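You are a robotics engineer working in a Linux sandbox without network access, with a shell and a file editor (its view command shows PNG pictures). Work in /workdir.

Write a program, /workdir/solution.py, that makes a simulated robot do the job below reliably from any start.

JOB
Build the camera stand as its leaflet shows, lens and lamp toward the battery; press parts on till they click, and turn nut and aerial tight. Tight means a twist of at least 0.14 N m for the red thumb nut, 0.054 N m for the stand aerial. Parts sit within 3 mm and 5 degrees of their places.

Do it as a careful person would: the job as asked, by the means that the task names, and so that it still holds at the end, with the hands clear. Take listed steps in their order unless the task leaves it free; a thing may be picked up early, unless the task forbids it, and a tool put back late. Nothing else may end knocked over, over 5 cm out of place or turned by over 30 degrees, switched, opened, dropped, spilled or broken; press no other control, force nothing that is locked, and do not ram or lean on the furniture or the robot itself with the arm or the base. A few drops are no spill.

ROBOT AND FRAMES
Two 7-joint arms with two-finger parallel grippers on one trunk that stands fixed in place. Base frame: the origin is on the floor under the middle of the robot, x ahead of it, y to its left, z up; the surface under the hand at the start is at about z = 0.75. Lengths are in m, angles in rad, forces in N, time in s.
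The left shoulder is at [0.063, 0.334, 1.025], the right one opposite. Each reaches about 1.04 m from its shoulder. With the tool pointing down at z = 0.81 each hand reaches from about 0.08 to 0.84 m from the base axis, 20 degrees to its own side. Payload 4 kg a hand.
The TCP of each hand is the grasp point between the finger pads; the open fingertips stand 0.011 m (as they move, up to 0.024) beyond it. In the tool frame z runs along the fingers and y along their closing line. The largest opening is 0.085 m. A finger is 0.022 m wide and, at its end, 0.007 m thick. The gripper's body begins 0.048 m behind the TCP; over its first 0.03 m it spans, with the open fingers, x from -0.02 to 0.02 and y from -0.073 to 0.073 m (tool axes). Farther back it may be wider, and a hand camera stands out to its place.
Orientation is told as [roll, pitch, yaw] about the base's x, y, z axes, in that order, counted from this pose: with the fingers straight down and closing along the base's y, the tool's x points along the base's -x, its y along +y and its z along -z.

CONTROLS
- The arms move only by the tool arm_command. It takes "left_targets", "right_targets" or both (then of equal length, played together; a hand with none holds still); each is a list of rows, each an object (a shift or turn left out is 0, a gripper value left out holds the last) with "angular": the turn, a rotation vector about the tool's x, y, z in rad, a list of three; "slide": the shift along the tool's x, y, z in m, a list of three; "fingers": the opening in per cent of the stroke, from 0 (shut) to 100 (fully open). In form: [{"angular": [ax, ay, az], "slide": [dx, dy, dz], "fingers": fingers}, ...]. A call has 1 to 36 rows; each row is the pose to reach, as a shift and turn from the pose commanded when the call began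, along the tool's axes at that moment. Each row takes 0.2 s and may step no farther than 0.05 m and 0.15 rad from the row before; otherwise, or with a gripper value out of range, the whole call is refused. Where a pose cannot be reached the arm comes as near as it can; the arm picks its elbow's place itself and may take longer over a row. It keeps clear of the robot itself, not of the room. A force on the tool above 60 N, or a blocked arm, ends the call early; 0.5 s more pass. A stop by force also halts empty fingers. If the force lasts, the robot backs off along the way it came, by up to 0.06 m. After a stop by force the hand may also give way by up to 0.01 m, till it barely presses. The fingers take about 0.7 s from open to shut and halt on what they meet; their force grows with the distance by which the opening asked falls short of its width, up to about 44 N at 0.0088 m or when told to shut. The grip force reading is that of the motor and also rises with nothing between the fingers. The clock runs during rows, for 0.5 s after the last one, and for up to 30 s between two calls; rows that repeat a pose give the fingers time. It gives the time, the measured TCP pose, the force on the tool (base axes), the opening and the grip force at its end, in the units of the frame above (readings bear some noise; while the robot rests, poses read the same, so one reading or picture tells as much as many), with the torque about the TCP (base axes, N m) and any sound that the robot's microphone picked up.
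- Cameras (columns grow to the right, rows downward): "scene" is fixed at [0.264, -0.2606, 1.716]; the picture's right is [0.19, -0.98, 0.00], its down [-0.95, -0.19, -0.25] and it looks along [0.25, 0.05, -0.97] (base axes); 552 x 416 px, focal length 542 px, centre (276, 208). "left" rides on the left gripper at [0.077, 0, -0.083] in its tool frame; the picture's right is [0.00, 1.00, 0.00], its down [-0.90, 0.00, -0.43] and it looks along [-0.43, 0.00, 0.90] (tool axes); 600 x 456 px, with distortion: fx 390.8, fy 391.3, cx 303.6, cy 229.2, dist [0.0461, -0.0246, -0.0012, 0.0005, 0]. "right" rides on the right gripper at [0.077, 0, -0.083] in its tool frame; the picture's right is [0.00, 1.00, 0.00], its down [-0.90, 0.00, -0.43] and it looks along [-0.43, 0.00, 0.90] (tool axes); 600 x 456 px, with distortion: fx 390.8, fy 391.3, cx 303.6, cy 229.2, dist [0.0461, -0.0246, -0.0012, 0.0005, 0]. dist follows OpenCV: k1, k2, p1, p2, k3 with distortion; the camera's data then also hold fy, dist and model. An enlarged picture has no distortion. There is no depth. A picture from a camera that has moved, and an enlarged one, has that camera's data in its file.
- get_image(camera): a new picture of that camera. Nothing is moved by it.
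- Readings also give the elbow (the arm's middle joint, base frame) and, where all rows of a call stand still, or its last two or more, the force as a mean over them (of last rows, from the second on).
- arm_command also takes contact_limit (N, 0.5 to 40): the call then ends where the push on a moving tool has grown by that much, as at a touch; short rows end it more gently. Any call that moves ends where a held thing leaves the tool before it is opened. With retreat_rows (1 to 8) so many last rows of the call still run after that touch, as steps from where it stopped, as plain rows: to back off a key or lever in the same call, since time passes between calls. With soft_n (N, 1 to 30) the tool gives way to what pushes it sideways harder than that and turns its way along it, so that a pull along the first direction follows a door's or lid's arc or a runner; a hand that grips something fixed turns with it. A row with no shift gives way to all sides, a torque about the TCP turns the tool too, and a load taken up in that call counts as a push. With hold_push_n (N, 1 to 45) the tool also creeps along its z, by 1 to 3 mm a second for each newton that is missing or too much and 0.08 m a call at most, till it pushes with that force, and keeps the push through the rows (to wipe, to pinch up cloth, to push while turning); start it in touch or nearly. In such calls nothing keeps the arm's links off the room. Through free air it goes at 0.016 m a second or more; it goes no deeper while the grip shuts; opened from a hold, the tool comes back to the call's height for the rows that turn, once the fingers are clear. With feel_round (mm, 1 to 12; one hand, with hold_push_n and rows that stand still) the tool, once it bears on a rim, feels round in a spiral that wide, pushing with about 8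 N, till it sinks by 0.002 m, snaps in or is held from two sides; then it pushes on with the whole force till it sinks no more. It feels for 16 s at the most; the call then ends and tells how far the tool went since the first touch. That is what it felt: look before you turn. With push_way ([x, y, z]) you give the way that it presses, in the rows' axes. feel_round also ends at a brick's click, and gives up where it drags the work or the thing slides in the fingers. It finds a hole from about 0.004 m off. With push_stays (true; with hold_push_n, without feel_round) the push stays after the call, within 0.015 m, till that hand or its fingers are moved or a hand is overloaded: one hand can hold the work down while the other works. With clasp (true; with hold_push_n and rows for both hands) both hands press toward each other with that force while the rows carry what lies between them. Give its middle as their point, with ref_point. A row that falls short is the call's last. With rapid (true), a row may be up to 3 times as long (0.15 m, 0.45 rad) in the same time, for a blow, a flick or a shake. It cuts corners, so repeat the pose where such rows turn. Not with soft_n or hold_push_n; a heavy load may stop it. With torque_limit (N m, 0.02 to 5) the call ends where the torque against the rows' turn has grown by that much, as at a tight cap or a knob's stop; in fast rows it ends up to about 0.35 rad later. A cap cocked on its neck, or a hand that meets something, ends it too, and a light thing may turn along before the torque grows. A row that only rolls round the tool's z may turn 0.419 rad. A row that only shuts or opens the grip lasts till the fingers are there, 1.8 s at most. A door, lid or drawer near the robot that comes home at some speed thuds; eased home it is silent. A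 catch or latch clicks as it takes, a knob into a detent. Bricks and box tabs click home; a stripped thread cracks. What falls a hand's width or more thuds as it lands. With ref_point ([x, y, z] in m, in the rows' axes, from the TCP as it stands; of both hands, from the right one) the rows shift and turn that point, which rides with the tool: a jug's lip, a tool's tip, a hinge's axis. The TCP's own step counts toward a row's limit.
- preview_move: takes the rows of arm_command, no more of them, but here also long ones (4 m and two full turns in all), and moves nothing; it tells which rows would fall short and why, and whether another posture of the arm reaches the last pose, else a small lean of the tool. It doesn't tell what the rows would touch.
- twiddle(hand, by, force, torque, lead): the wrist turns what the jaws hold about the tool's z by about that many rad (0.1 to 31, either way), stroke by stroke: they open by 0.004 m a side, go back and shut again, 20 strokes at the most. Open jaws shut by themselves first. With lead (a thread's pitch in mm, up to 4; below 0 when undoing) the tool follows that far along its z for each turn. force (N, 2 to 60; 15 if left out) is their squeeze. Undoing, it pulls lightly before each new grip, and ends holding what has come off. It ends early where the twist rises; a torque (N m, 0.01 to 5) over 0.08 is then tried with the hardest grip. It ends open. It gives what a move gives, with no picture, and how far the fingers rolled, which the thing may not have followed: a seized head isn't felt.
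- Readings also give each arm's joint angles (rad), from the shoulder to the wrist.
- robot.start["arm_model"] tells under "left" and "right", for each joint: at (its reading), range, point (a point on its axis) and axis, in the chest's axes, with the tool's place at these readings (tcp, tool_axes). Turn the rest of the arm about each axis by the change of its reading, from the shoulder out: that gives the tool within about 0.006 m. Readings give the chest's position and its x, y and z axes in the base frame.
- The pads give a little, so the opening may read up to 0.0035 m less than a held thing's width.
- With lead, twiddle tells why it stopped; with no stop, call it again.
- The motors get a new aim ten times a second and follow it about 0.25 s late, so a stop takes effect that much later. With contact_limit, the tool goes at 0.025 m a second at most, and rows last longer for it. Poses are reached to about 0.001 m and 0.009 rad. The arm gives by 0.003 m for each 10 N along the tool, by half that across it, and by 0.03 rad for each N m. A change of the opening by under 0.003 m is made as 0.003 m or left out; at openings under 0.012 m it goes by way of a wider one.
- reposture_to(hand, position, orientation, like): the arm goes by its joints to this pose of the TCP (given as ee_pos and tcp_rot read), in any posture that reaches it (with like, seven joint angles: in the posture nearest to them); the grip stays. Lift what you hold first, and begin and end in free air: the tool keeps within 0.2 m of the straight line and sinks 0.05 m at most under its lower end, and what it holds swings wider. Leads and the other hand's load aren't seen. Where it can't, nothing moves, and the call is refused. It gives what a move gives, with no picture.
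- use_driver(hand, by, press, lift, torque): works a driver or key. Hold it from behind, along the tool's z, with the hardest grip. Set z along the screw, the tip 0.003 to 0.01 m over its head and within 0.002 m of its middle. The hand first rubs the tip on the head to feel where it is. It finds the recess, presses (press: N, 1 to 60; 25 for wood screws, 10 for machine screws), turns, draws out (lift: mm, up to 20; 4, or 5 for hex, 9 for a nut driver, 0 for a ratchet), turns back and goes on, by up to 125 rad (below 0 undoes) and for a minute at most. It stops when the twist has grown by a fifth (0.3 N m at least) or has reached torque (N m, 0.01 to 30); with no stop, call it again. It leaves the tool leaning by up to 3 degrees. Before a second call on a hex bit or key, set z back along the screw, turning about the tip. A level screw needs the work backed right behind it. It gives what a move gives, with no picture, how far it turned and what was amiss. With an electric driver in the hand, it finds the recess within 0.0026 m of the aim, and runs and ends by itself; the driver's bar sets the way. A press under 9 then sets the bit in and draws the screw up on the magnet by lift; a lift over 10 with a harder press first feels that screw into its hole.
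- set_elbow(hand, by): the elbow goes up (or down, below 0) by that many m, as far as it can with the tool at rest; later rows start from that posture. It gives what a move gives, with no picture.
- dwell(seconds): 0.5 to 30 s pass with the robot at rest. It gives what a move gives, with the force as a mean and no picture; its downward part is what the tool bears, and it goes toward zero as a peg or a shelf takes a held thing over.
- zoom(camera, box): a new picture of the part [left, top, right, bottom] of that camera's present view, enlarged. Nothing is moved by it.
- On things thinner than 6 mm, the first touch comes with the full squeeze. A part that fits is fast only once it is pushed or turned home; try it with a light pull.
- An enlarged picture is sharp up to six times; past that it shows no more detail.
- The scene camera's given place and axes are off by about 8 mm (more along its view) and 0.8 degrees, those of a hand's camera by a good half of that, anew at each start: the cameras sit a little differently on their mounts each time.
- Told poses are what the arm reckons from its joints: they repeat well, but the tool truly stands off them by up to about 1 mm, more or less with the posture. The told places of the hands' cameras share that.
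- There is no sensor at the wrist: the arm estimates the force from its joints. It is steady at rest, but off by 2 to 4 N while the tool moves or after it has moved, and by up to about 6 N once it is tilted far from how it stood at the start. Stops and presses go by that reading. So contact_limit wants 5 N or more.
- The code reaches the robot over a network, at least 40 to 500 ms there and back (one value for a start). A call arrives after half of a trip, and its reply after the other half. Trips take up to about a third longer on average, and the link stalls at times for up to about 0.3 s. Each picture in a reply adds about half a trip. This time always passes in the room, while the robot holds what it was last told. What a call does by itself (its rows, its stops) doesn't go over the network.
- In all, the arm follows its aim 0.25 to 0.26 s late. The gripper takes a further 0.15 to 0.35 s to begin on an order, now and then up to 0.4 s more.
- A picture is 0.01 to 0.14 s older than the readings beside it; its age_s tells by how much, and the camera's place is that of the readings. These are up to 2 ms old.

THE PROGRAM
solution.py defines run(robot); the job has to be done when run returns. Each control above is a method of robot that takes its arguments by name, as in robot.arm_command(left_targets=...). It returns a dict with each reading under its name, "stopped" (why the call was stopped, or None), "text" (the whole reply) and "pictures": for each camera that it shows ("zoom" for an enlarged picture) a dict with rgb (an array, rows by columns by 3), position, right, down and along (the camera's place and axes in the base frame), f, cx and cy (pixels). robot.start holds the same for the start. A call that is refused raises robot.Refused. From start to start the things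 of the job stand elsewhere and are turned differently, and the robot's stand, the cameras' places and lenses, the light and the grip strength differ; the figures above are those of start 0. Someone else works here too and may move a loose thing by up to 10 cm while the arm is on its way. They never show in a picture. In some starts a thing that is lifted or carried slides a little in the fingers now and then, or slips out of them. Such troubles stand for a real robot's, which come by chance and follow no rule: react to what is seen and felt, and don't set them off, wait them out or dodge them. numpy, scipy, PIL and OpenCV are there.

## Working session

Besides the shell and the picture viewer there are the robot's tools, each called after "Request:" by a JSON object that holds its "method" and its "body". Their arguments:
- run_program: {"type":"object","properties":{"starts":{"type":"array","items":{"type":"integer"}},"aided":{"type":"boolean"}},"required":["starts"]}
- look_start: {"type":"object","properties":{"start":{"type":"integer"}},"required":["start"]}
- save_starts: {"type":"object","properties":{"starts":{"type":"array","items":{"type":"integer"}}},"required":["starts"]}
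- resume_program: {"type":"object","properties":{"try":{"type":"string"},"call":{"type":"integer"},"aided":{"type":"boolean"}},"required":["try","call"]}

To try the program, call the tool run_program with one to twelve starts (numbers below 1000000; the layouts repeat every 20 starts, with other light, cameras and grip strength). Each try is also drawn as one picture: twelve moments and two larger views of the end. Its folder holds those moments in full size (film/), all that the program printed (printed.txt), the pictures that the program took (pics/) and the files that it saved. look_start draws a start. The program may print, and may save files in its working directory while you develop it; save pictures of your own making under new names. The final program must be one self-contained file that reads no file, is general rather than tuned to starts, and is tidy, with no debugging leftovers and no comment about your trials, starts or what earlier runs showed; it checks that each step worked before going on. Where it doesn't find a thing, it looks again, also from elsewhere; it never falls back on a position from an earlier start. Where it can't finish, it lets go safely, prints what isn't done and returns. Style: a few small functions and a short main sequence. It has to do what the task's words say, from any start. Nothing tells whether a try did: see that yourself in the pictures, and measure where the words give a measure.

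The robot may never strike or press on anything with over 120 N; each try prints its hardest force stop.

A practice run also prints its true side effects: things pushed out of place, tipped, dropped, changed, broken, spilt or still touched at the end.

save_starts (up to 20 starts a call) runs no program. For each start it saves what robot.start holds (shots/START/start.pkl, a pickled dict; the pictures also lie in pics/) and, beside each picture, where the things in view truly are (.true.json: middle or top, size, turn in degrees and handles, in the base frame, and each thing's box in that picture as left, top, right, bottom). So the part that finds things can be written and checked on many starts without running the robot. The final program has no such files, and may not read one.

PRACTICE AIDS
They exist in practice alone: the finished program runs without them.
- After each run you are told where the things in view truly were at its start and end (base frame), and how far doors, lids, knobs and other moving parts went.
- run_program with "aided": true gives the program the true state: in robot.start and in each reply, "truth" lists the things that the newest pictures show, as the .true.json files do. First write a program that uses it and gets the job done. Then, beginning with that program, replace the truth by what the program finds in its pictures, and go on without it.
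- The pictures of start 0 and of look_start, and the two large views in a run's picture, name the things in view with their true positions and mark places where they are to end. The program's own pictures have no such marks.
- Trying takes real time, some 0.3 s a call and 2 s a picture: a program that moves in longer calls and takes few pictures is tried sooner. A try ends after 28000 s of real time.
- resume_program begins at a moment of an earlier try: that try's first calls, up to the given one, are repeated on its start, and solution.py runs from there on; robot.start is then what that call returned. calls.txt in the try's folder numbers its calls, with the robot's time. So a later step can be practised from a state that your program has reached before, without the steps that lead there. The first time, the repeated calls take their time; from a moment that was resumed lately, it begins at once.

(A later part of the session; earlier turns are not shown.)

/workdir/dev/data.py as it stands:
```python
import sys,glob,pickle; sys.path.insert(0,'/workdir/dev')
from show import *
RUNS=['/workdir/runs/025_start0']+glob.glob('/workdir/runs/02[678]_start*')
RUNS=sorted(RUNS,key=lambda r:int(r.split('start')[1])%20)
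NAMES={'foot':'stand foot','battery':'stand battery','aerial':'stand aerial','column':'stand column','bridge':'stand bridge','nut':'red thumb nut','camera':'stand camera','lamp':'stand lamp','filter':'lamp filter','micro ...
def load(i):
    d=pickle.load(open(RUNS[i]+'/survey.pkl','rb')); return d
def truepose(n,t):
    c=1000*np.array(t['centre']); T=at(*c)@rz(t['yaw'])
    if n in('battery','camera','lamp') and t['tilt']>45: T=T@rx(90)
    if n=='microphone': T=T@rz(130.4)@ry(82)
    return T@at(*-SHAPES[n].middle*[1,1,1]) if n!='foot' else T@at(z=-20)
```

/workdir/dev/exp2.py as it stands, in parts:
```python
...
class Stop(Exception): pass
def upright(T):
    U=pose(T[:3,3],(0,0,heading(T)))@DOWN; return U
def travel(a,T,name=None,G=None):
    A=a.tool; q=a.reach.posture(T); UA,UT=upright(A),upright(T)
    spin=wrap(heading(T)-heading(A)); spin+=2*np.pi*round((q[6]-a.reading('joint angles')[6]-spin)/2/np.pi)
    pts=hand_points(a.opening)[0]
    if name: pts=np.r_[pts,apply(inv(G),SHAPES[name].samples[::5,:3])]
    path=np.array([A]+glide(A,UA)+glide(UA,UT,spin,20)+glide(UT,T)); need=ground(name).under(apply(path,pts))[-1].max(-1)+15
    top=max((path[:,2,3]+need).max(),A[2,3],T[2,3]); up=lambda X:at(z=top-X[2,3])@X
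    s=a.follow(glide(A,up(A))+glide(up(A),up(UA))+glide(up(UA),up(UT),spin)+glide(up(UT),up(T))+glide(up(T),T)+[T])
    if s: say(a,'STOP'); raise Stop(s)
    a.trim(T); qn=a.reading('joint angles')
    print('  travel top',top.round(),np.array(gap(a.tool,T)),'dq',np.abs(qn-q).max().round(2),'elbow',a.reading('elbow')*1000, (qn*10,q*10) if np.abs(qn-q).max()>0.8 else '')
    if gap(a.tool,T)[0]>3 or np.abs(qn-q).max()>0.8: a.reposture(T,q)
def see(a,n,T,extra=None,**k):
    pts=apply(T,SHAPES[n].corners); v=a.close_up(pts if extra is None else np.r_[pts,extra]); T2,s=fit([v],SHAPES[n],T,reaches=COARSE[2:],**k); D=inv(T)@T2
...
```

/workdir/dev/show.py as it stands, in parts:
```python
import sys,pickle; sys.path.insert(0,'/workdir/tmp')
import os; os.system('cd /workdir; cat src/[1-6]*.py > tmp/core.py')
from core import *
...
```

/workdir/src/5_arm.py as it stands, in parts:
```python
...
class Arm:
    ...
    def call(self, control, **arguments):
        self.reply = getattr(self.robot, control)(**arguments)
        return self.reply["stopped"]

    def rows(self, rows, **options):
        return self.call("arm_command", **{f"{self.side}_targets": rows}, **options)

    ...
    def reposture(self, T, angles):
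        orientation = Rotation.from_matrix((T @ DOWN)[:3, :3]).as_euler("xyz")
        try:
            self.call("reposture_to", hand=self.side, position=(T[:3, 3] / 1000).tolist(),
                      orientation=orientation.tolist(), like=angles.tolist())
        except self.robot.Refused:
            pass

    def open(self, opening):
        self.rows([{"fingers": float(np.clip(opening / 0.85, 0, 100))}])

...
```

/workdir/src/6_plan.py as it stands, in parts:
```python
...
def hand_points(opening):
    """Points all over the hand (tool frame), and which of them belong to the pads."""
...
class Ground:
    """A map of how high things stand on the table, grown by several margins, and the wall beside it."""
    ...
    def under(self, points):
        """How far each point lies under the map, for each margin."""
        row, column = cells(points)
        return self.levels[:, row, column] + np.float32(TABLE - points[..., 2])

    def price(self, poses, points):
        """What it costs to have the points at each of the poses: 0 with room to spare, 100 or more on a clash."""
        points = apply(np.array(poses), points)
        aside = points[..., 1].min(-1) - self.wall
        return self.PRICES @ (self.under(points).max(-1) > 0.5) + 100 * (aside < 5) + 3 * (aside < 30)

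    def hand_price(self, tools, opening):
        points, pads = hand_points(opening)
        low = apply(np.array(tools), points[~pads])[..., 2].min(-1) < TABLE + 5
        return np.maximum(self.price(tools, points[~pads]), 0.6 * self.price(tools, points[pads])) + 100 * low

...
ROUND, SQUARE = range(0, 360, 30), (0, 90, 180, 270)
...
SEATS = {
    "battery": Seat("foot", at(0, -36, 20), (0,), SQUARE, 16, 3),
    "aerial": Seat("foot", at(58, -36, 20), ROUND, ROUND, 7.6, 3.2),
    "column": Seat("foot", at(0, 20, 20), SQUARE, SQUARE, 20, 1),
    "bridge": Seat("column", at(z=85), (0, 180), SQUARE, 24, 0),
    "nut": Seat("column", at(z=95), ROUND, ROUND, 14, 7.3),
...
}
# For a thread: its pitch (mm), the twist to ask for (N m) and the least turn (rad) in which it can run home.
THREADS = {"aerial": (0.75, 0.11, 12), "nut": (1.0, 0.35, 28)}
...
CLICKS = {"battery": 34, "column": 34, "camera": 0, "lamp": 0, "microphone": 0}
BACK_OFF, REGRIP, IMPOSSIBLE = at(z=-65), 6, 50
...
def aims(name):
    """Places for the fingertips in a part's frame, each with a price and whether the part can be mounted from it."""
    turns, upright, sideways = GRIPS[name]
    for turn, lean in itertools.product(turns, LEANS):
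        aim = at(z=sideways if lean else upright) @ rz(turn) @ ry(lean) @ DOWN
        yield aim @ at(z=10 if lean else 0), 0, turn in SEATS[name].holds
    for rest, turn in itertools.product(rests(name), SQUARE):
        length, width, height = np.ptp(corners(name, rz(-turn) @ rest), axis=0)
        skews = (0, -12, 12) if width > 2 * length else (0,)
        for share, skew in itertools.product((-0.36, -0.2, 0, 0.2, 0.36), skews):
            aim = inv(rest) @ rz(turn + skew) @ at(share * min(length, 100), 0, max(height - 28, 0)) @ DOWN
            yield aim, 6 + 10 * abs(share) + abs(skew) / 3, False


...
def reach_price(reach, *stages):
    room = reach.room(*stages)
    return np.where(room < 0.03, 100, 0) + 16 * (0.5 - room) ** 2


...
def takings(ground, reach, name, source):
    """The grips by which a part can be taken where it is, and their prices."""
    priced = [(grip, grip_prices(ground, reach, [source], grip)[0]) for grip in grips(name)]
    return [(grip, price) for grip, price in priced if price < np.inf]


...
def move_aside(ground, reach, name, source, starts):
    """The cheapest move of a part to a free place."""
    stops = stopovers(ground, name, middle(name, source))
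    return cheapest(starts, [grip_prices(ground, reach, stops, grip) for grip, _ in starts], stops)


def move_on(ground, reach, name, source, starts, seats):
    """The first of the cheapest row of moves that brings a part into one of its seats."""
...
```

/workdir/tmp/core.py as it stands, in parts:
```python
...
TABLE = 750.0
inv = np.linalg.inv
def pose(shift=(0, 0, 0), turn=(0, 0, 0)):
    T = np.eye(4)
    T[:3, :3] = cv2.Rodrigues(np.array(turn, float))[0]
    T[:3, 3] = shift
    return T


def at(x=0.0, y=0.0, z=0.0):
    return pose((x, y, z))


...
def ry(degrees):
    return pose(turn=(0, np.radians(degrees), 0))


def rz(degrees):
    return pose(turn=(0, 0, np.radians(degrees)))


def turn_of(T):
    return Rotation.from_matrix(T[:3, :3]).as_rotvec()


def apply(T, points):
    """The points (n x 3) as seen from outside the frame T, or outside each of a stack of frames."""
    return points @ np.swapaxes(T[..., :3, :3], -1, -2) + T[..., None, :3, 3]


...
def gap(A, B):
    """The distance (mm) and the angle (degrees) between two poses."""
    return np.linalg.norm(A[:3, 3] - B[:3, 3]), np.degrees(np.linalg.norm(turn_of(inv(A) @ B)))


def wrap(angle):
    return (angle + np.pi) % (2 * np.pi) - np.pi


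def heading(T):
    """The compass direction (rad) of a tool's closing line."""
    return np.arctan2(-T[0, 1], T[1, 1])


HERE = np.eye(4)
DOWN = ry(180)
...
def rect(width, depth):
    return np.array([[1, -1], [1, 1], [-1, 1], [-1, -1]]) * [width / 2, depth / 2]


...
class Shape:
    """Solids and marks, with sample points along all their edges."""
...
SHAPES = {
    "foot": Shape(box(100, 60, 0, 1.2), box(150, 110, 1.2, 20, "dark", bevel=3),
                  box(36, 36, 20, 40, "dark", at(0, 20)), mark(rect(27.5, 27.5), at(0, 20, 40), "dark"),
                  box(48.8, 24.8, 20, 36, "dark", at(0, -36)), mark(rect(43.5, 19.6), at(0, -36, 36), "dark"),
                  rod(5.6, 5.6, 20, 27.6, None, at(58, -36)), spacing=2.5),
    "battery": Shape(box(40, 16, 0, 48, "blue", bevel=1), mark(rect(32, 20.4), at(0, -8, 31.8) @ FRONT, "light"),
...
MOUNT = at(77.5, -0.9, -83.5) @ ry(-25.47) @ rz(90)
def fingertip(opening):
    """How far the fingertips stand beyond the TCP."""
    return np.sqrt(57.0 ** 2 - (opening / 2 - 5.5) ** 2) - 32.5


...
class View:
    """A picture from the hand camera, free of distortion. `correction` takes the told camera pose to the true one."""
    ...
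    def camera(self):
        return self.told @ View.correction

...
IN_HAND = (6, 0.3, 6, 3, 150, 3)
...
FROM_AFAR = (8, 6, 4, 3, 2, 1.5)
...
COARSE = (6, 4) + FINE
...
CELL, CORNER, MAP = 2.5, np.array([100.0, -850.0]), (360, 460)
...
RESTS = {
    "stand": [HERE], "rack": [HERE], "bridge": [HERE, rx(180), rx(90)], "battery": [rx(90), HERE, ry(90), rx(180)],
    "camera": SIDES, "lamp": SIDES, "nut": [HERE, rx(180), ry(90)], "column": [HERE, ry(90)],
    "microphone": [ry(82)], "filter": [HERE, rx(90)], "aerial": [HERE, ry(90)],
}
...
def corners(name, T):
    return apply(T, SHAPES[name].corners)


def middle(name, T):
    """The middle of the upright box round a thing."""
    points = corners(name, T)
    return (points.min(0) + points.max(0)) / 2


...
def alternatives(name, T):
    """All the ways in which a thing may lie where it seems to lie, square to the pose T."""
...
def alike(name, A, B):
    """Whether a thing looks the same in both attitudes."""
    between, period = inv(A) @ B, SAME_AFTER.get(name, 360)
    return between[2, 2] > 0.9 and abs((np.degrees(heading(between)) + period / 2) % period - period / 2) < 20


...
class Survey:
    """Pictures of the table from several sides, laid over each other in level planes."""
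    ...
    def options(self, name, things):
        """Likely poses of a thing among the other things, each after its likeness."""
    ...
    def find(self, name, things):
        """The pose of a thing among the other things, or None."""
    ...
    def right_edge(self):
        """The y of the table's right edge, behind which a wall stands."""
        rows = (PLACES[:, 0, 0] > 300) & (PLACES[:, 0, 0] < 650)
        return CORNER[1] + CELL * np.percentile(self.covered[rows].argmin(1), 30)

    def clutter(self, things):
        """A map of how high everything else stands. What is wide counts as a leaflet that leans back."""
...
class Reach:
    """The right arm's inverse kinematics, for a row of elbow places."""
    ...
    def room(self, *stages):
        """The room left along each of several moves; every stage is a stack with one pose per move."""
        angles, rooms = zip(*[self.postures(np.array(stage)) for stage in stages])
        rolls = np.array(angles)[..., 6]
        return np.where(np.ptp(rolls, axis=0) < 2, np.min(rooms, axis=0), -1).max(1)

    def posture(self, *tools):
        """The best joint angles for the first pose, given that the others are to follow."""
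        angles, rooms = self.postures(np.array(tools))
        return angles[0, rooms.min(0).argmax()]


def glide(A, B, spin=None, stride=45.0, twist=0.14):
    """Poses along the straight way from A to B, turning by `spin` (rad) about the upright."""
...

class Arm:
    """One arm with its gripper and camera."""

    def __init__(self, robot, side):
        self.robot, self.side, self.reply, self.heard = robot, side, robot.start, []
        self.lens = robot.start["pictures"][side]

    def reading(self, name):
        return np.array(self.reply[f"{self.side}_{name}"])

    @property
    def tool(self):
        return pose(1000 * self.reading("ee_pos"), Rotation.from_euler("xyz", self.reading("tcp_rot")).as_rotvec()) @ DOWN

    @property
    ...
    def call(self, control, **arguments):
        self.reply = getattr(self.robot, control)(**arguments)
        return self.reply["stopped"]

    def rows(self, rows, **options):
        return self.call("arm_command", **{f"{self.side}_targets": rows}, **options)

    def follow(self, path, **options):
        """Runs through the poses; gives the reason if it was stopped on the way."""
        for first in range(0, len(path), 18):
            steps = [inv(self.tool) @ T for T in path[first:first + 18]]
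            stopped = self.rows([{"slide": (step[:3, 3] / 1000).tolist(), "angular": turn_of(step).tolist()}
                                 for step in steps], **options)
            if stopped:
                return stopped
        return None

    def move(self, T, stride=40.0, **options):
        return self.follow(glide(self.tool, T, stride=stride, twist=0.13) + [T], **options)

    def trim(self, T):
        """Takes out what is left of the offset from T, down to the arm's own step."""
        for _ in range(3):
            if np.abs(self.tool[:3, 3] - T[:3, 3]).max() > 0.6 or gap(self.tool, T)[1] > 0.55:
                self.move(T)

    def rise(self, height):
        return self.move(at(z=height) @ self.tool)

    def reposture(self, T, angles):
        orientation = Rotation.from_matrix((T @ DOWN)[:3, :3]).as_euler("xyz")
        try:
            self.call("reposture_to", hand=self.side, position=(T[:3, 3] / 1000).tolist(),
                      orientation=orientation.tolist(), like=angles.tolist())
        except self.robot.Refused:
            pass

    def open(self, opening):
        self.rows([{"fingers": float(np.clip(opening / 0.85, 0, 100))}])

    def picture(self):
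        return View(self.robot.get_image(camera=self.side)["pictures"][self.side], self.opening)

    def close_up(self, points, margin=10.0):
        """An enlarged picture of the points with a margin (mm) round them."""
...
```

```bash
cd /workdir && python3 - <<'E'
def sub(path, old, new):
    s=open(path).read(); assert s.count(old)==1,(path,old,s.count(old)); open(path,'w').write(s.replace(old,new))
sub('src/6_plan.py','''        skews = (0, -12, 12) if width > 2 * length else (0,)
        for share, skew in itertools.product((-0.36, -0.2, 0, 0.2, 0.36), skews):
''','''        skewed = [(0, -12), (0, 12)] if width > 2 * length else []
        for share, skew in [(-0.36, 0), (-0.2, 0), (0, 0), (0.2, 0), (0.36, 0)] + skewed:
''')
sub('src/5_arm.py','''class Arm:
    """One arm with its gripper and camera."""

    def __init__(self, robot, side):
        self.robot, self.side, self.reply, self.heard = robot, side, robot.start, []
''','''def upright(T):
    """The tool pose T with the fingers turned straight down."""
    return pose(T[:3, 3], (0, 0, heading(T))) @ DOWN


class Trouble(Exception):
    """Something is not as it should be."""


class Arm:
    """One arm with its gripper and camera."""

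    def __init__(self, robot, side):
        self.robot, self.side, self.reply, self.clicked = robot, side, robot.start, False
''')
sub('src/5_arm.py','''        return self.reply["stopped"]
''','''        self.clicked |= "snap" in str(self.reply.get("heard"))
        return self.reply["stopped"]
''')
sub('src/5_arm.py','''        return pose(1000 * self.reading("ee_pos"), Rotation.from_euler("xyz", self.reading("tcp_rot")).as_rotvec()) @ DOWN
''','''        turn = Rotation.from_euler("xyz", self.reading("tcp_rot")).as_rotvec()
        return pose(1000 * self.reading("ee_pos"), turn) @ DOWN
''')
s=open('src/5_arm.py').read()
a=s.index('    def follow('); b=s.index('    def reposture(')
s=s[:a]+'''    def follow(self, path, **options):
        """Runs through the poses; gives the reason if it was stopped on the way."""
        for first in range(0, len(path), 18):
            steps = [inv(self.tool) @ T for T in path[first:first + 18]]
            stopped = self.rows([{"slide": (step[:3, 3] / 1000).tolist(), "angular": turn_of(step).tolist()}
                                 for step in steps], **options)
            if stopped:
                return stopped
        return None

    def move(self, *path):
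        """Goes through the poses in free air."""
        stopped = self.follow(glide(self.tool, path[0]) + [*path[1:], path[-1]])
        if stopped:
            raise Trouble(f"the arm was stopped ({stopped})")

    def trim(self, T):
        """Takes out what is left of the offset from T, down to the arm's own step."""
        for _ in range(3):
            if np.abs(self.tool[:3, 3] - T[:3, 3]).max() > 0.6 or gap(self.tool, T)[1] > 0.55:
                self.move(T)

    def feel(self, T, stride=2.0, limit=7):
        """Goes slowly toward T, but only until it touches something."""
        return self.follow(glide(self.tool, T, stride=stride) + [T], contact_limit=limit)

    def push(self, force, rows=8, **options):
        """Pushes straight down."""
        return self.rows([{}] * rows, hold_push_n=force, push_way=(-self.tool[2, :3]).tolist(), **options)

    def rise(self, height):
        self.move(at(z=height) @ self.tool)

'''+s[b:]
open('src/5_arm.py','w').write(s)
E
cat > src/7_bench.py <<'E'
# ---------------------------------------------------------------- the workplace

OVERVIEW = at(400, -380, 1080) @ rz(25) @ DOWN
STATIONS = [at(x, y, 1080) @ rz(yaw) @ DOWN for x, y, yaw in (
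    (340, -470, 0), (540, -470, 10), (540, -470, 90), (690, -440, 175), (690, -160, 195), (500, -100, 270),
    (450, -330, 190), (520, -200, 90), (380, -150, 50), (480, -270, 25))]
SEEN = 0.45


class Bench:
    """What is known about the table and the things on it, and the right arm's ways over them."""

    def __init__(self, robot):
        self.arm, self.reach = Arm(robot, "right"), Reach(robot.start)
        self.clutter, self.things, self.mounted = np.zeros(MAP, np.float32), {}, {}
        self.load = self.grip = self.bias = None
        self.inspected, self.doubtful, self.calibrated = set(), True, False
        self.mount("foot", HERE)

    def mount(self, name, T):
        """Counts a part to the stand from now on, at pose T in the foot's frame; or no longer, if T is None."""
        self.mounted = {part: place for part, place in {**self.mounted, name: T}.items() if place is not None}
        SHAPES["stand"] = Shape(*[piece.moved(place) for part, place in self.mounted.items()
                                  for piece in SHAPES[part].pieces], spacing=2)

    def place(self, name):
        if name == self.load:
            return self.arm.tool @ inv(self.grip.pose)
        return self.things["stand"] @ self.mounted[name] if name in self.mounted else self.things[name]

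    def seat(self, name):
        return self.place(SEATS[name].parent) @ SEATS[name].pose

    def ground(self, *without, built=()):
        """The map of the table without some things, and with the `built` parts already in their seats."""
        things = {name: T for name, T in self.things.items() if name not in without}
        things.update({name: self.things["stand"] @ BUILT[name] for name in built})
        return Ground(self.clutter, self.reach.wall, things)

    def blockers(self, name, T):
        names = [*self.things, self.load, *(self.mounted if name in self.mounted else ())]
        others = [other for other in names if other and not (other == "stand" and name in self.mounted)]
        return blockers(name, T, {other: self.place(other) for other in others})

    def load_points(self):
        return apply(inv(self.grip.pose), SHAPES[self.load].samples[::3, :3]) if self.load else np.zeros((0, 3))

    def travel(self, T):
        """Takes the hand and its load to T, over everything on the table and clear of the wall."""
        arm, ground, start, angles = self.arm, self.ground(), self.arm.tool, self.reach.posture(T)
        spin = wrap(heading(T) - heading(start))
        spin += 2 * np.pi * round((angles[6] - arm.reading("joint angles")[6] - spin) / 2 / np.pi)
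        points = np.r_[hand_points(round(arm.opening))[0], self.load_points()]
        stations = [start, *map(ground.inward, (start, upright(start), upright(T), T)), T]
        floors = start[2, 3], start[2, 3], max(start[2, 3], T[2, 3]), T[2, 3], T[2, 3]
        path = [start]
        for A, B, turn, floor in zip(stations, stations[1:], (0, 0, spin, 0, 0), floors):
            if np.linalg.norm(A[:2, 3] - B[:2, 3]) > 2 or gap(A, B)[1] > 2 or abs(turn) > 1:
                leg = np.array([A] + glide(A, B, turn, stride=15))
                height = max(floor, (leg[:, 2, 3] + ground.under(apply(leg, points))[-1].max(-1)).max() + 20)
                A, B = at(z=height - A[2, 3]) @ A, at(z=height - B[2, 3]) @ B
                path += glide(path[-1], A) + glide(A, B, turn)
        arm.move(*(path + glide(path[-1], T))[1:])
        if gap(arm.tool, T)[0] > 4 or gap(arm.tool, T)[1] > 2:
            raise Trouble("the arm fell short of its aim")

    def outlook(self, name, T, views):
        """The best pose for a close look at a thing, from another side than in the views taken so far."""
        centre, size = middle(name, T), np.ptp(corners(name, T), axis=0).max()
        tools = np.array([at(*centre) @ rz(yaw) @ at(z=90 + 0.45 * size + extra) @ DOWN @ at(x=30)
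                          for extra in (0, 70) for yaw in ROUND])
        sight = np.linspace(MOUNT[:3, 3], (-30, 0, 80 + 0.45 * size), 30)
        ground = self.ground(name)
        prices = ground.hand_price(tools, 85) + ground.price(tools, sight) / 20 + reach_price(self.reach, tools)
        prices += np.repeat([0, 3], len(ROUND)) - 0.3 * tools[:, :3, 0] @ self.arm.tool[:3, 0]
        for view in views:
            prices += 1.5 * (1 + tools[:, :3, 0] @ view.tool[:3, 0]) ** 2
        return tools[prices.argmin()]

    def look_round(self, name, T, views):
        """One more close picture of a thing."""
        self.travel(self.outlook(name, T, views))
        return views + [self.arm.close_up(corners(name, T), 15)]

    def sight(self, name, T, near=None):
        """The pose of an upright or resting thing after a close look from where the hand is."""
        view = self.arm.close_up(corners(name, T) if near is None else near, 10 if near is None else 25)
        seen, found = fit([view], SHAPES[name], T, reaches=COARSE, blockers=self.blockers(name, T))
        if found < SEEN or gap(seen, T)[0] > 6:
            raise Trouble(f"the {name} is not where it should be")
        return seen

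    def inspect(self, name):
        """Looks at a loose part from near by, and from more sides until it is clear which way it lies."""
        T, views = self.things[name], []
        for _ in range(3):
            views = self.look_round(name, T, views)
            fits = [fit(views, SHAPES[name], guess, reaches=COARSE, blockers=self.blockers(name, T))
                    for guess in alternatives(name, T)]
            T, found = max(fits, key=lambda result: result[1])
            if found < SEEN:
                raise Trouble(f"the {name} is not where it should be")
            if all(alike(name, T, other) or share < found - 0.15 for other, share in fits):
                break
        self.things[name] = T
        self.inspected.add(name)

    def calibrate(self, views):
        """Finds where the camera truly sits on the hand, by looking at the stand's foot from all round."""
        trials = []
        for _, guess in Survey(views, []).options("stand", {})[:4]:
            for View.correction in (HERE, at(7), at(-7), at(0, 7), at(0, -7)):
                trials.append((*fit(views, SHAPES["stand"], guess, reaches=(12,) + FROM_AFAR, calibrate=True),
                               View.correction))
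        T, found, View.correction = max(trials, key=lambda trial: trial[1], default=(None, 0, HERE))
        if found < SEEN:
            raise Trouble("the stand's foot is not to be seen")
        close = []
        for _ in range(4):
            close = self.look_round("stand", T, close)
        T, found = fit(close + views, SHAPES["stand"], T, calibrate=True)
        if fit(close, SHAPES["stand"], T)[1] < SEEN:
            raise Trouble("the stand's foot is not where it was")
        self.calibrated = True

    def survey(self):
        """Looks over the whole table and finds everything anew."""
        views = []
        for station in STATIONS:
            self.travel(at(*np.random.uniform(-15, 15, 2)) @ station)
            if not self.load and self.arm.opening < 80:
                self.arm.open(85)
            views.append(self.arm.picture())
        if not self.calibrated:
            rough = Survey(views, [])
            self.reach.wall, self.clutter = rough.right_edge(), rough.clutter({})
            self.calibrate(views)
        survey, things = Survey(views, [self.load_points()] if self.load else []), {}
        for name in RESTS:
            if name not in self.mounted and name != self.load:
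                things[name] = survey.find(name, things)
                things = {name: T for name, T in things.items() if T is not None}
        if "stand" not in things:
            raise Trouble("the stand is not to be seen")
        self.things, self.clutter, self.reach.wall = things, survey.clutter(things), survey.right_edge()
        self.inspected, self.doubtful = set(), False


E
cat > src/8_job.py <<'E'
# ---------------------------------------------------------------- handling the parts

def grip_as_seen(bench, view):
    """The tool's pose in the frame of its load, as a picture shows it, and the share of the contour found."""
    T, found = fit([view], SHAPES[bench.load], bench.place(bench.load), IN_HAND, bench.arm.tool, COARSE,
                   bench.blockers(bench.load, bench.place(bench.load)))
    return inv(T) @ bench.arm.tool, found


def holds(arm, grip):
    return max(grip.width - 6, 2) < arm.opening < grip.width + 3


def take(bench, name, grip):
    """Closes the fingers on a part and notes how it sits between them."""
    arm = bench.arm
    bench.travel(bench.things[name] @ grip.pose @ BACK_OFF)
    arm.open(grip.opening)
    T = bench.things[name] = bench.sight(name, bench.things[name])
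    arm.move(T @ grip.pose @ BACK_OFF)
    if arm.feel(T @ grip.pose, stride=15, limit=8) and gap(arm.tool, T @ grip.pose)[0] > 2:
        arm.move(arm.tool @ BACK_OFF)
        raise Trouble(f"something is in the way at the {name}")
    arm.trim(T @ grip.pose)
    arm.open(0)
    view = arm.close_up(corners(name, T))
    T, found = fit([view], SHAPES[name], T, reaches=COARSE, blockers=bench.blockers(name, T))
    if found < SEEN or not holds(arm, grip):
        arm.open(grip.opening)
        arm.move(arm.tool @ BACK_OFF)
        raise Trouble(f"the fingers missed the {name}")
    del bench.things[name]
    bench.load, bench.grip = name, grip._replace(pose=inv(T) @ arm.tool)
    bench.bias = bench.grip.pose @ inv(grip_as_seen(bench, view)[0])


def check_grip(bench):
    """Looks whether the load has slid in the fingers, and allows for that."""
    seen, found = grip_as_seen(bench, bench.arm.close_up(corners(bench.load, bench.place(bench.load))))
    if found < SEEN or not holds(bench.arm, bench.grip):
        raise Trouble(f"the {bench.load} is not in the fingers as it was")
    distance, angle = gap(inv(bench.bias @ seen), inv(bench.grip.pose))
    if distance > 0.8 or angle > 1:
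        bench.grip = bench.grip._replace(pose=bench.bias @ seen)


def release(bench):
    bench.arm.open(bench.grip.opening)
    bench.load = None
    bench.arm.move(bench.arm.tool @ BACK_OFF)


def put_down(bench, target):
    """Sets the load on the table."""
    arm, name = bench.arm, bench.load
    bench.travel(at(z=25) @ target @ bench.grip.pose)
    check_grip(bench)
    arm.move(at(z=12) @ target @ bench.grip.pose)
    arm.feel(at(z=-4) @ target @ bench.grip.pose, limit=6)
    if bench.place(name)[2, 3] - target[2, 3] > 4:
        arm.rise(20)
        raise Trouble(f"the {name} met something on the way down")
    bench.things[name] = target
    release(bench)


def insert(bench, target):
    """Lowers the load into its seat, feeling round for the way in if it meets the rim."""
    arm, name, seat = bench.arm, bench.load, SEATS[bench.load]
    turned = inv(bench.place(seat.parent)) @ target
    bench.travel(at(z=seat.entry + 15) @ target @ bench.grip.pose)
    check_grip(bench)
    bench.things["stand"] = bench.sight("stand", bench.things["stand"])
    mouth = apply(bench.place(seat.parent) @ turned, np.c_[rect(20, 20), [0, seat.entry] * 2])
    target = bench.sight(seat.parent, bench.place(seat.parent), mouth) @ turned
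    arm.move(at(z=seat.entry + 4) @ target @ bench.grip.pose)
    arm.trim(at(z=seat.entry + 4) @ target @ bench.grip.pose)
    arm.clicked = False
    arm.feel(at(z=-3) @ target @ bench.grip.pose)
    if bench.place(name)[2, 3] - target[2, 3] > seat.touch + 2:
        arm.push(10, feel_round=3)
    if abs(bench.place(name)[2, 3] - target[2, 3] - seat.touch / 2) > seat.touch / 2 + 2.5:
        arm.rise(seat.entry + 15)
        raise Trouble(f"the {name} did not go into its seat")
    bench.mount(name, inv(bench.things["stand"]) @ target @ inv(turned) @ seat.pose)


def push_till_click(arm, most):
    for force in (10, 16, 22, 28, 34, 40, 45):
        if force <= most and not arm.clicked:
            arm.push(force)


def press(bench, name):
    """Presses on a part's top with the shut fingers, harder and harder, until it clicks."""
    arm, top = bench.arm, at(z=SHAPES[name].corners[:, 2].max() + fingertip(0))
    tools = np.array([bench.place(name) @ top @ rz(turn) @ DOWN for turn in SEATS[name].holds])
    tool = tools[(bench.ground().hand_price(at(z=3) @ tools, 0) + reach_price(bench.reach, tools)).argmin()]
    bench.travel(at(z=25) @ tool)
    arm.open(0)
    if arm.feel(at(z=-5) @ tool, stride=3, limit=6) and arm.tool[2, 3] < tool[2, 3] + 5:
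        push_till_click(arm, 45)
    arm.rise(60)
    arm.open(85)


def screw(bench, name):
    """Turns a part until the twist has risen and a further try gets it no farther."""
    arm, (lead, torque, least), rolled = bench.arm, THREADS[name], 0
    for _ in range(8):
        stopped = arm.call("twiddle", hand="right", by=20, lead=lead, torque=torque)
        rolled += arm.reply["fingers rolled"]
        if stopped and arm.reply["fingers rolled"] < 0.3:
            return rolled > least
    return False


def fasten(bench, name):
    """Makes a seated part fast, lets it go and checks that it sits in its place."""
    fast = True
    if name in THREADS:
        fast = screw(bench, name)
    if bench.load:
        push_till_click(bench.arm, CLICKS.get(name, 0))
        release(bench)
    if name in CLICKS and not bench.arm.clicked:
        press(bench, name)
    if not fast or (name in CLICKS and not bench.arm.clicked):
        raise Trouble(f"the {name} is not fast")
    bench.travel(bench.outlook(name, bench.place(name), []))
    bench.things["stand"] = bench.sight("stand", bench.things["stand"])
    bench.mount(name, inv(bench.things["stand"]) @ bench.sight(name, bench.place(name)))


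# ---------------------------------------------------------------- the job

def starts(bench, name, ground):
    """The priced grips with which a part's next move can begin."""
    if name == bench.load:
        return [(bench.grip, 0)]
    if name not in bench.things:
        raise Trouble(f"the {name} is not to be seen")
    if name not in bench.inspected:
        bench.inspect(name)
    return takings(ground, bench.reach, name, bench.things[name])


def plan(bench, name, *without):
    ground = bench.ground(name, *without)
    grips_now = starts(bench, name, ground)
    seats = [bench.seat(name) @ rz(turn) for turn in SEATS[name].turns]
    return move_on(ground, bench.reach, name, bench.place(name), grips_now, seats)


def carry(bench, name, move):
    if not bench.load:
        take(bench, name, move.grip)
    (insert if move.final else put_down)(bench, move.target)


def set_aside(bench, name):
    """Moves a part to a free place, well away from where the stand will grow."""
    grips_now = starts(bench, name, bench.ground(name))
    ground = bench.ground(name, built=[part for part in SEATS if part != name])
    move = move_aside(ground, bench.reach, name, bench.place(name), grips_now)
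    if not move:
        raise Trouble(f"there is no way to move the {name}")
    carry(bench, name, move)


def make_room(bench):
    """Sets aside the parts that would be hard to get at once the stand has grown."""
    for number, name in enumerate(SEATS):
        if name in bench.things:
            now, later = [min([price for _, price in takings(ground, bench.reach, name, bench.things[name])],
                              default=np.inf)
                          for ground in (bench.ground(name), bench.ground(name, built=list(SEATS)[:number]))]
            if later > now + 4:
                set_aside(bench, name)


def clear_way(bench, name):
    """Sets aside the loose part that keeps another from being mounted."""
    ends = np.array([bench.seat(name)[:3, 3], middle(name, bench.place(name))])
    others = [other for other in bench.things if other in SEATS and other != name]
    others.sort(key=lambda other: np.linalg.norm(ends - middle(other, bench.things[other]), axis=1).min())
    culprit = next((other for other in others[:3] if plan(bench, name, other)), None)
    if not culprit:
        raise Trouble(f"there is no way to mount the {name}")
    set_aside(bench, bench.load or culprit)


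def try_step(bench, name):
    if bench.doubtful:
        if bench.load and not holds(bench.arm, bench.grip):
            bench.load = None
        bench.survey()
        if bench.load not in (None, name):
            set_aside(bench, bench.load)
        if not bench.load:
            make_room(bench)
    for _ in range(7):
        if name in bench.mounted:
            return fasten(bench, name)
        move = plan(bench, name)
        carry(bench, name, move) if move else clear_way(bench, name)
    raise Trouble(f"the {name} takes too many regrips")


def do_step(bench, name):
    """Mounts a part; after any trouble it looks over the table anew and goes on from what it finds."""
    for _ in range(8):
        try:
            try_step(bench, name)
            return True
        except Trouble as trouble:
            print(f"{name}: {trouble}")
            bench.doubtful = True
    return False


def get_ready(robot, bench):
    """Parks the left hand and brings the right arm into a posture that leaves its wrist room to turn."""
    Arm(robot, "left").move(at(380, 420, 1100) @ DOWN)
    bench.arm.rise(OVERVIEW[2, 3] - bench.arm.tool[2, 3])
    if bench.arm.reading("joint angles")[6] > 0:
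        bench.arm.reposture(OVERVIEW, bench.reach.posture(OVERVIEW))


def run(robot):
    bench = Bench(robot)
    get_ready(robot, bench)
    left = list(itertools.dropwhile(lambda name: do_step(bench, name), SEATS))
    bench.travel(OVERVIEW)
    print(f"Not done: {', '.join(left)}." if left else "The camera stand is built.")
E
python3 - <<'E'
def sub(path, old, new):
    s=open(path).read(); assert s.count(old)==1,(path,old,s.count(old)); open(path,'w').write(s.replace(old,new))
sub('/workdir/src/6_plan.py','''# For a thread: its''','''BUILT = {"foot": HERE}
for _name, _seat in SEATS.items():
    BUILT[_name] = BUILT[_seat.parent] @ _seat.pose
# For a thread: its''')
E
cat > dev/tail.py <<'E'


# ================= dev logging
import pickle, time, traceback, inspect as _inspect
np.set_printoptions(precision=1, suppress=True, linewidth=220)
LOG, STAT, B = [], dict(elbow=999.0, calls=0), [None]
TN = {'foot':'stand foot','stand':'stand foot','battery':'stand battery','aerial':'stand aerial','column':'stand column','bridge':'stand bridge','nut':'red thumb nut','camera':'stand camera','lamp':'stand lamp','filter':'lamp filter','microphone':'plug-in microphone'}
TRUTH = {}
def _who():
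    return '/'.join(f.function for f in _inspect.stack(0)[2:5][::-1] if f.function[0] not in '_<')
def _name(shape): return next(n for n, s in SHAPES.items() if s is shape)
def _save():
    pickle.dump(dict(log=LOG, corr=View.correction), open('views.pkl', 'wb'))
def _keep(v, tag, items):
    if not hasattr(v, 'jpg'): v.jpg = cv2.imencode('.png', v.rgb)[1]
    LOG.append(dict(tag=tag, png=v.jpg, f=v.f, c=v.centre, told=v.told, items=items, opening=B[0].arm.opening, mounted=dict(B[0].mounted), things=dict(B[0].things), load=B[0].load, truth=dict(TRUTH)))
    return len(LOG) - 1
_fit = fit
def fit(views, shape, T, *a, **k):
    T2, s = _fit(views, shape, T, *a, **k)
    who = _who()
    if 'find' not in who and 'inspect' not in who and not (k.get('calibrate') and len(views) == len(STATIONS)):
        n = _name(shape); D = inv(T) @ T2; e = ''
        if TN.get(n) in TRUTH: e = 'true-err %s' % (apply(T2, (SHAPES['foot'] if n == 'stand' else shape).middle[None])[0] - 1000 * np.array(TRUTH[TN[n]]['centre']))
        print('   see#%d' % _keep(views[0], who, [(n, T2)]), who.split('/', 1)[-1], n, D[:3, 3], np.degrees(turn_of(D)), round(s, 2), e)
    if 'inspect' in who: STAT.setdefault('alts', []).append((s, T2, views))
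    return T2, s
_insp = Bench.inspect
def _inspect_(self, name):
    STAT['alts'] = []; T0 = self.things[name]
    try: _insp(self, name)
    finally:
        for k in (1, 2, 3):
            A = sorted([x for x in STAT['alts'] if len(x[2]) == k], key=lambda x: -x[0])
            if A: print('   inspect#%d' % _keep(A[0][2][-1], 'inspect', [(name, A[0][1])]), name, k, [round(x[0], 2) for x in A[:4]], np.array(gap(A[0][1], T0)), 'up', A[0][1][2, :3])
Bench.inspect = _inspect_
_call = Arm.call
def _call_(self, control, **k):
    r = _call(self, control, **k); STAT['calls'] += 1
    for t in self.reply.get('truth', []): TRUTH[t['name']] = t
    if self.side == 'right':
        b = B[0]; d = 1000 * self.reading('elbow')[1] - b.reach.wall
        if b.calibrated: STAT['elbow'] = min(STAT['elbow'], d)
        if d < 110 and b.calibrated: print('   !elbow', round(d), self.tool[:3, 3], self.reading('joint angles'))
        special = control != 'arm_command' or 'hold_push_n' in k
        if special or r or self.reply.get('heard'):
            e = ''
            if b.load and 'stand' in b.things: e = (inv(b.seat(b.load)) @ b.place(b.load))[:3, 3] if SEATS[b.load].parent in b.mounted else ''
            if len(e) and np.abs(e).max() > 60: e = 'z %.1f' % (corners(b.load, b.place(b.load))[:, 2].min() - TABLE)
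            print('   t%d' % self.reply['t'], _who().split('/', 1)[-1], {x: y for x, y in k.items() if x in ('hold_push_n', 'feel_round', 'torque')} or '', e if len(e) else self.tool[:3, 3], 'F', self.reading('ft_force'), 'w', round(self.opening, 1), self.reply.get('fingers rolled', ''), (r or '')[:90], self.reply.get('heard') or '')
    return r
Arm.call = _call_
for _m in ('picture', 'close_up'):
    def _wrap(f):
        def g(self, *a, **k):
            rob = self.robot
            class R:
                def __getattr__(s, n):
                    def h(**kk):
                        r = getattr(rob, n)(**kk)
                        for t in r.get('truth', []): TRUTH[t['name']] = t
                        if r.get('heard'): print('   heard', r['heard'])
                        return r
                    return h
            self.robot = R()
            try: return f(self, *a, **k)
            finally: self.robot = rob
        return g
    setattr(Arm, _m, _wrap(getattr(Arm, _m)))
_binit = Bench.__init__
def _binit_(self, robot): B[0] = self; _binit(self, robot)
Bench.__init__ = _binit_
_sinit = Survey.__init__
def _sinit_(self, views, load): STAT['views'] = views; _sinit(self, views, load)
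Survey.__init__ = _sinit_
_survey = Bench.survey
def _survey_(self):
    old = dict(self.things); STAT['views'] = []
    try: _survey(self)
    finally:
        ids = [_keep(v, 'survey', list(self.things.items())) for v in STAT['views']]
        if LOG: LOG[-1]['clutter'] = self.clutter
    print('  survey t%d' % self.arm.reply['t'], '#', ids[:1], 'wall', self.reach.wall, 'missing', [n for n in RESTS if n not in self.things and n not in self.mounted and n != self.load],
          'moved', {n: np.array(gap(T, old[n])) for n, T in self.things.items() if n in old and np.linalg.norm(middle(n, T) - middle(n, old[n])) > 4},
          'off', {n: round(e) for n, T in self.things.items() if TN.get(n) in TRUTH and n != 'stand' and (e := np.linalg.norm(middle(n, T) - 1000 * np.array(TRUTH[TN[n]]['centre']))) > 3})
Bench.survey = _survey_
_travel = Bench.travel
def _travel_(self, T):
    try: _travel(self, T)
    finally:
        q, a = self.reach.posture(T), self.arm.reading('joint angles'); g = gap(self.arm.tool, T)
        if g[0] > 2 or g[1] > 1 or abs(q[6] - a[6]) > 0.7: print('   !travel', _who(), T[:3, 3], np.array(g), 'q', a * 10, 'model', q * 10)
Bench.travel = _travel_
_carry = carry
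def carry(bench, name, move):
    sl = lambda t: round(np.degrees(np.arctan2(t[2, 0], -t[2, 2])))
    print('==', name, 't%d' % bench.arm.reply['t'], 'MOUNT' if move.final else 'move', 'price %.1f' % move.price, 'grip %.0f/%d *%d' % (move.grip.width, move.grip.opening, move.grip.price), 'slant', sl(bench.place(name) @ move.grip.pose), sl(move.target @ move.grip.pose), bench.place(name)[:3, 3], '->', move.target[:3, 3])
    _carry(bench, name, move)
_check = check_grip
def check_grip(bench):
    G = bench.grip.pose; _check(bench)
    if G is not bench.grip.pose: D = inv(bench.grip.pose) @ G; print('   SLID', inv(bench.grip.pose)[:3, 3] - inv(G)[:3, 3], np.degrees(turn_of(D)))
check_grip = check_grip
_run = run
def run(robot):
    t0 = time.time()
    try: _run(robot)
    except Exception: traceback.print_exc(file=__import__('sys').stdout)
    finally: _save()
    print('END t', B[0].arm.reply['t'], 'elbow', round(STAT['elbow']), 'calls', STAT['calls'], 'pics', len(LOG), 'real', round(time.time() - t0))
    for n, T in B[0].mounted.items(): print('  ', n, (inv(BUILT[n]) @ T)[:3, 3], round(np.degrees(heading(T)), 1), end='')
    print()
E
cat > mk.sh <<'E'
#!/bin/bash
# usage: mk.sh [dev/tail.py ...]
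cd /workdir; cat src/[1-8]*.py "$@" > solution.py
E
sed -i 's/cat src\/\[1-6\]\*.py > tmp\/core.py/cat src\/[1-8]*.py > tmp\/core.$$; mv tmp\/core.$$ tmp\/core.py/' dev/show.py; tail -c 200 src/6_plan.py | cat -A | tail -3; printf '\n\n' >> src/6_plan.py; ./mk.sh dev/tail.py; python3 -c "import solution"; awk 'length>120' src/*.py | head
```

```text
       onward = (stopping + prices.min(1)[:, None])[len(starts):].min(0)$
        prices = np.c_[mounting, stopping + REGRIP + onward]$
    return cheapest(starts, prices, [*seats, *stops], len(seats))$
```

```bash
cd /workdir && cat > tmp/sub.py <<'E'
def sub(path, old, new):
    path='/workdir/'+path; s=open(path).read(); assert s.count(old)==1,(path,old,s.count(old)); open(path,'w').write(s.replace(old,new))
def between(path, a, b, new):
    path='/workdir/'+path; s=open(path).read(); i=s.index(a); j=s.index(b,i) if b else len(s); open(path,'w').write(s[:i]+new+s[j:])
E
python3 - <<'E'
import sys; sys.path.insert(0,'tmp')
from sub import *
sub('src/5_arm.py','''            steps = [inv(self.tool) @ T for T in path[first:first + 18]]
''','''            steps = inv(self.tool) @ np.array(glide(self.tool, path[first]) + path[first + 1:first + 18])
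''')
sub('src/5_arm.py','''self.follow(glide(self.tool, path[0]) + [*path[1:], path[-1]])''','''self.follow(glide(self.tool, path[0]) + [*path[1:], path[-1]])''')
sub('src/5_arm.py','''        self.reply = getattr(self.robot, control)(**arguments)
''','''        try:
            self.reply = getattr(self.robot, control)(**arguments)
        except self.robot.Refused as refusal:
            raise Trouble(f"{control} was refused ({refusal})") from None
''')
between('src/5_arm.py','''        try:
            self.call("reposture_to"''','    def open(','''        self.call("reposture_to", hand=self.side, position=(T[:3, 3] / 1000).tolist(),
                  orientation=orientation.tolist(), like=angles.tolist())

''')
sub('src/8_job.py','''    bench.travel(bench.things[name] @ grip.pose @ BACK_OFF)
    arm.open(grip.opening)
''','''    arm.open(grip.opening)
    bench.travel(bench.things[name] @ grip.pose @ BACK_OFF)
''')
sub('src/7_bench.py','''        self.travel(self.outlook(name, T, views))
        return views + [self.arm.close_up(corners(name, T), 15)]
''','''        self.look_from(self.outlook(name, T, views))
        return views + [self.arm.close_up(corners(name, T), 15)]
''')
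sub('src/7_bench.py','''    def look_round(''','''    def look_from(self, T):
        """Takes the hand to T, where empty fingers open out of the camera's way."""
        self.travel(T)
        if not self.load and self.arm.opening < 80:
            self.arm.open(85)

    def look_round(''')
sub('src/7_bench.py','''            self.travel(at(*np.random.uniform(-15, 15, 2)) @ station)
            if not self.load and self.arm.opening < 80:
                self.arm.open(85)
''','''            self.look_from(at(*self.random.uniform(-12, 12, 2)) @ station)
''')
sub('src/7_bench.py','''        self.mount("foot", HERE)
''','''        self.random = np.random.default_rng(0)
        self.mount("foot", HERE)
''')
sub('src/8_job.py','''    bench.travel(bench.outlook(name, bench.place(name), []))''','''    bench.look_from(bench.outlook(name, bench.place(name), []))''')
sub('src/8_job.py','''    arm.rise(60)
    arm.open(85)
''','''    arm.rise(60)
''')
E
./mk.sh dev/tail.py; python3 -c "import solution"
```

```text
(no output)
```

Request:
{"method": "run_program", "body": {"starts": [0], "aided": true}}

```text
start 0: the program ran to its end; ended at 166 s after 81 calls; force stops 0; side effects: none; picture: runs/029_start0/film.png
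truly, at the start (base frame, m): stand foot middle [0.495, -0.308, 0.77], turned -96.0 degrees; stand bridge middle [0.641, -0.268, 0.759], turned -68.0 degrees; lamp filter middle [0.615, -0.075, 0.781], turned 0.0 degrees; stand battery middle [0.359, -0.415, 0.758], turned -142.0 degrees; stand aerial middle [0.555, -0.075, 0.791], turned -90.0 degrees; stand column middle [0.678, -0.412, 0.805], turned -85.0 degrees; red thumb nut middle [0.593, -0.142, 0.757], turned -15.0 degrees; stand camera middle [0.397, -0.103, 0.768], turned -34.0 degrees; stand lamp middle [0.541, -0.476, 0.766], turned -97.0 degrees; plug-in microphone middle [0.497, -0.174, 0.758], turned -171.0 degrees; thumb nut middle [0.46, 0.05, 0.757], turned -90.0 degrees; pack cover middle [0.48, 0.2, 0.754], turned -90.0 degrees; contact board middle [0.605, 0.05, 0.754], turned 0.0 degrees; pack base middle [0.565, 0.2, 0.8], turned -90.0 degrees; battery cell middle [0.69, 0.119, 0.786], turned -90.0 degrees; battery cell middle [0.69, 0.152, 0.786], turned -90.0 degrees
truly, at the end (base frame, m): stand foot middle [0.495, -0.308, 0.77], turned -96.0 degrees; stand bridge middle [0.641, -0.268, 0.759], turned -68.0 degrees; lamp filter middle [0.615, -0.075, 0.781], turned 0.0 degrees; stand battery middle [0.359, -0.415, 0.758], turned -142.0 degrees; stand aerial middle [0.555, -0.075, 0.791], turned -90.0 degrees; stand column middle [0.678, -0.412, 0.805], turned -85.0 degrees; red thumb nut middle [0.593, -0.142, 0.757], turned -15.0 degrees; stand camera middle [0.397, -0.103, 0.768], turned -34.0 degrees; stand lamp middle [0.541, -0.476, 0.766], turned -97.0 degrees; plug-in microphone middle [0.497, -0.174, 0.758], turned -171.0 degrees; cell spacer middle [0.605, 0.35, 0.755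], turned 0.0 degrees; pack cover middle [0.48, 0.2, 0.754], turned -90.0 degrees; pack base middle [0.565, 0.2, 0.8], turned -90.0 degrees
   !travel survey/look_from [ 691.  -149.6 1080. ] [275.1  19.5] q [-1.6 10.5 -5.6  0.3  5.5 20.5  0.6] model [ 2.9 10.6  0.   0.  -0.  20.8 -0.2]
battery: the arm fell short of its aim
   !travel survey/look_from [ 698.7 -439.  1080. ] [6.7 3.3] q [-1.8 10.5 -7.   0.3  6.9 20.5  0.1] model [-1.6 10.6 -0.   0.  -0.  20.8  0.7]
battery: the arm fell short of its aim
   !travel survey/look_from [ 692.8 -442.8 1080. ] [2.1 0.8] q [-1.9 10.5 -7.4  0.5  7.3 20.4  0.6] model [-1.7 10.5 -0.   0.  -0.  20.9  0.8]
   !travel survey/look_from [ 701.9 -148.5 1080. ] [294.4  20.2] q [-1.9 10.5 -7.4  0.5  7.3 20.4  0.6] model [ 2.8 10.7 -0.   0.  -0.  20.7 -0.2]
battery: the arm fell short of its aim
   !travel survey/look_from [ 689.7 -150.7 1080. ] [99.6  6.8] q [ 1.2 10.2  0.6  0.6 -0.6 20.7  0.2] model [ 2.9 10.6 -0.   0.  -0.  20.8 -0.2]
battery: the arm fell short of its aim
   !travel survey/look_from [ 683.5 -157.  1080. ] [31.5  2.1] q [ 2.2 10.3 -0.3  0.6  0.3 20.6  0. ] model [ 2.8 10.6  0.   0.  -0.  20.8 -0.2]
battery: the arm fell short of its aim
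   !travel survey/look_from [ 688.8 -152.9 1080. ] [68.8  4.8] q [ 1.7 10.1 -0.5  1.   0.5 20.3  0.1] model [ 2.8 10.6 -0.   0.  -0.  20.8 -0.2]
battery: the arm fell short of its aim
   !travel survey/look_from [ 682.8 -149.4 1080. ] [21.5  1.6] q [ 2.4 10.4 -1.9  0.4  1.8 20.6 -0.2] model [ 2.9 10.6 -0.   0.  -0.  20.8 -0.3]
battery: the arm fell short of its aim
   !travel survey/look_from [ 692.9 -148.1 1080. ] [118.5   8.3] q [ 0.9 10.4 -6.2  0.5  6.1 20.7 -0. ] model [ 2.9 10.7 -0.   0.  -0.  20.8 -0.3]
battery: the arm fell short of its aim
Not done: battery, aerial, column, bridge, nut, camera, lamp, filter, microphone.
END t 165.6 elbow 999 calls 50 pics 0 real 108
   foot [0. 0. 0.] -0.0
```

```bash
cd /workdir && cat > tmp/st.py <<'E'
import sys; sys.path.insert(0,'dev')
from data import *
np.set_printoptions(precision=2,suppress=True,linewidth=200)
Rs=[Reach(load(i)['start']) for i in range(20)]
print(np.array([r.shoulder for r in Rs]).min(0),np.array([r.shoulder for r in Rs]).max(0),Rs[0].upper,Rs[0].fore,Rs[0].hand)
for x,y,z,yaw,t in ((340,-470,1080,0,0),(540,-470,1080,10,0),(540,-470,1080,90,0),(670,-440,1050,175,20),(670,-160,1050,195,20),(680,-160,1040,195,25),(500,-100,1080,270,0),(450,-330,1080,190,0),(520,-200,1080,90,0),(380,-150,1080,50,0),(480,-270,1080,25,0)):
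    T=at(x,y,z)@rz(yaw)@ry(t)@DOWN; cam=T@MOUNT
    print(x,y,yaw,t,min(r.room([T,at(12,12)@T,at(-12,-12)@T]).min() for r in Rs).round(2),'upright',Rs[0].room([upright(T)]),cam[:3,3].round(),cam[:3,2],Rs[0].posture(T))
for z in (900,950,1000,1050,1100):
    print(z,[max([x for x in range(500,850,5) if Rs[0].room([at(x,y,z)@rz(90)@DOWN])[0]>0.03],default=0) for y in (-550,-334,-100,0)])
E
python3 tmp/st.py
```

```text
[  55.8 -335.5 1024.5] [  64.9 -327.8 1025.1] 420.72400692140207 314.3884698903571 309.50025848131367
340 -470 0 0 0.41 upright [0.48] [ 262. -471. 1164.] [ 0.43  0.   -0.9 ] [ 1.    0.17  1.65  1.75 -0.17  1.41 -2.46]
540 -470 10 0 0.4 upright [0.48] [ 464. -484. 1164.] [ 0.42  0.07 -0.9 ] [-0.01  0.48  0.47  1.16 -0.21  1.54 -2.53]
540 -470 90 0 0.42 upright [0.5] [ 541. -548. 1164.] [ 0.    0.43 -0.9 ] [-0.27  0.45 -0.    1.16 -0.    1.53 -1.3 ]
670 -440 175 20 0.5 upright [0.32] [ 714. -443. 1155.] [-0.09  0.01 -1.  ] [-0.19  0.5  -0.    1.23 -0.04  1.06  0.11]
670 -160 195 20 0.5 upright [0.24] [ 713. -148. 1155.] [-0.09 -0.02 -1.  ] [ 0.28  0.54  0.    1.17  0.01  1.08 -0.02]
680 -160 195 25 0.5 upright [0.19] [ 714. -150. 1148.] [-0.01 -0.   -1.  ] [ 0.28  0.51  0.    1.28  0.01  0.91 -0.02]
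500 -100 270 0 0.48 upright [0.5] [ 499.  -22. 1164.] [-0.   -0.43 -0.9 ] [ 0.49  0.45 -0.    1.16  0.    1.53  1.08]
450 -330 190 0 0.5 upright [0.5] [ 526. -316. 1164.] [-0.42 -0.07 -0.9 ] [ 0.01  0.19  0.    1.54 -0.    1.42  0.16]
520 -200 90 0 0.5 upright [0.5] [ 521. -278. 1164.] [ 0.    0.43 -0.9 ] [ 0.29  0.41 -0.    1.24 -0.    1.5  -1.86]
380 -150 50 0 0.44 upright [0.46] [ 331. -210. 1164.] [ 0.28  0.33 -0.9 ] [ 1.31  0.22  0.98  1.59 -0.19  1.42 -2.58]
480 -270 25 0 0.43 upright [0.43] [ 410. -304. 1164.] [ 0.39  0.18 -0.9 ] [ 0.87  0.44  1.12  1.43 -0.39  1.52 -2.48]
900 [0, 765, 725, 680]
950 [0, 750, 710, 665]
1000 [0, 730, 690, 640]
1050 [0, 705, 665, 615]
1100 [0, 680, 630, 580]
```

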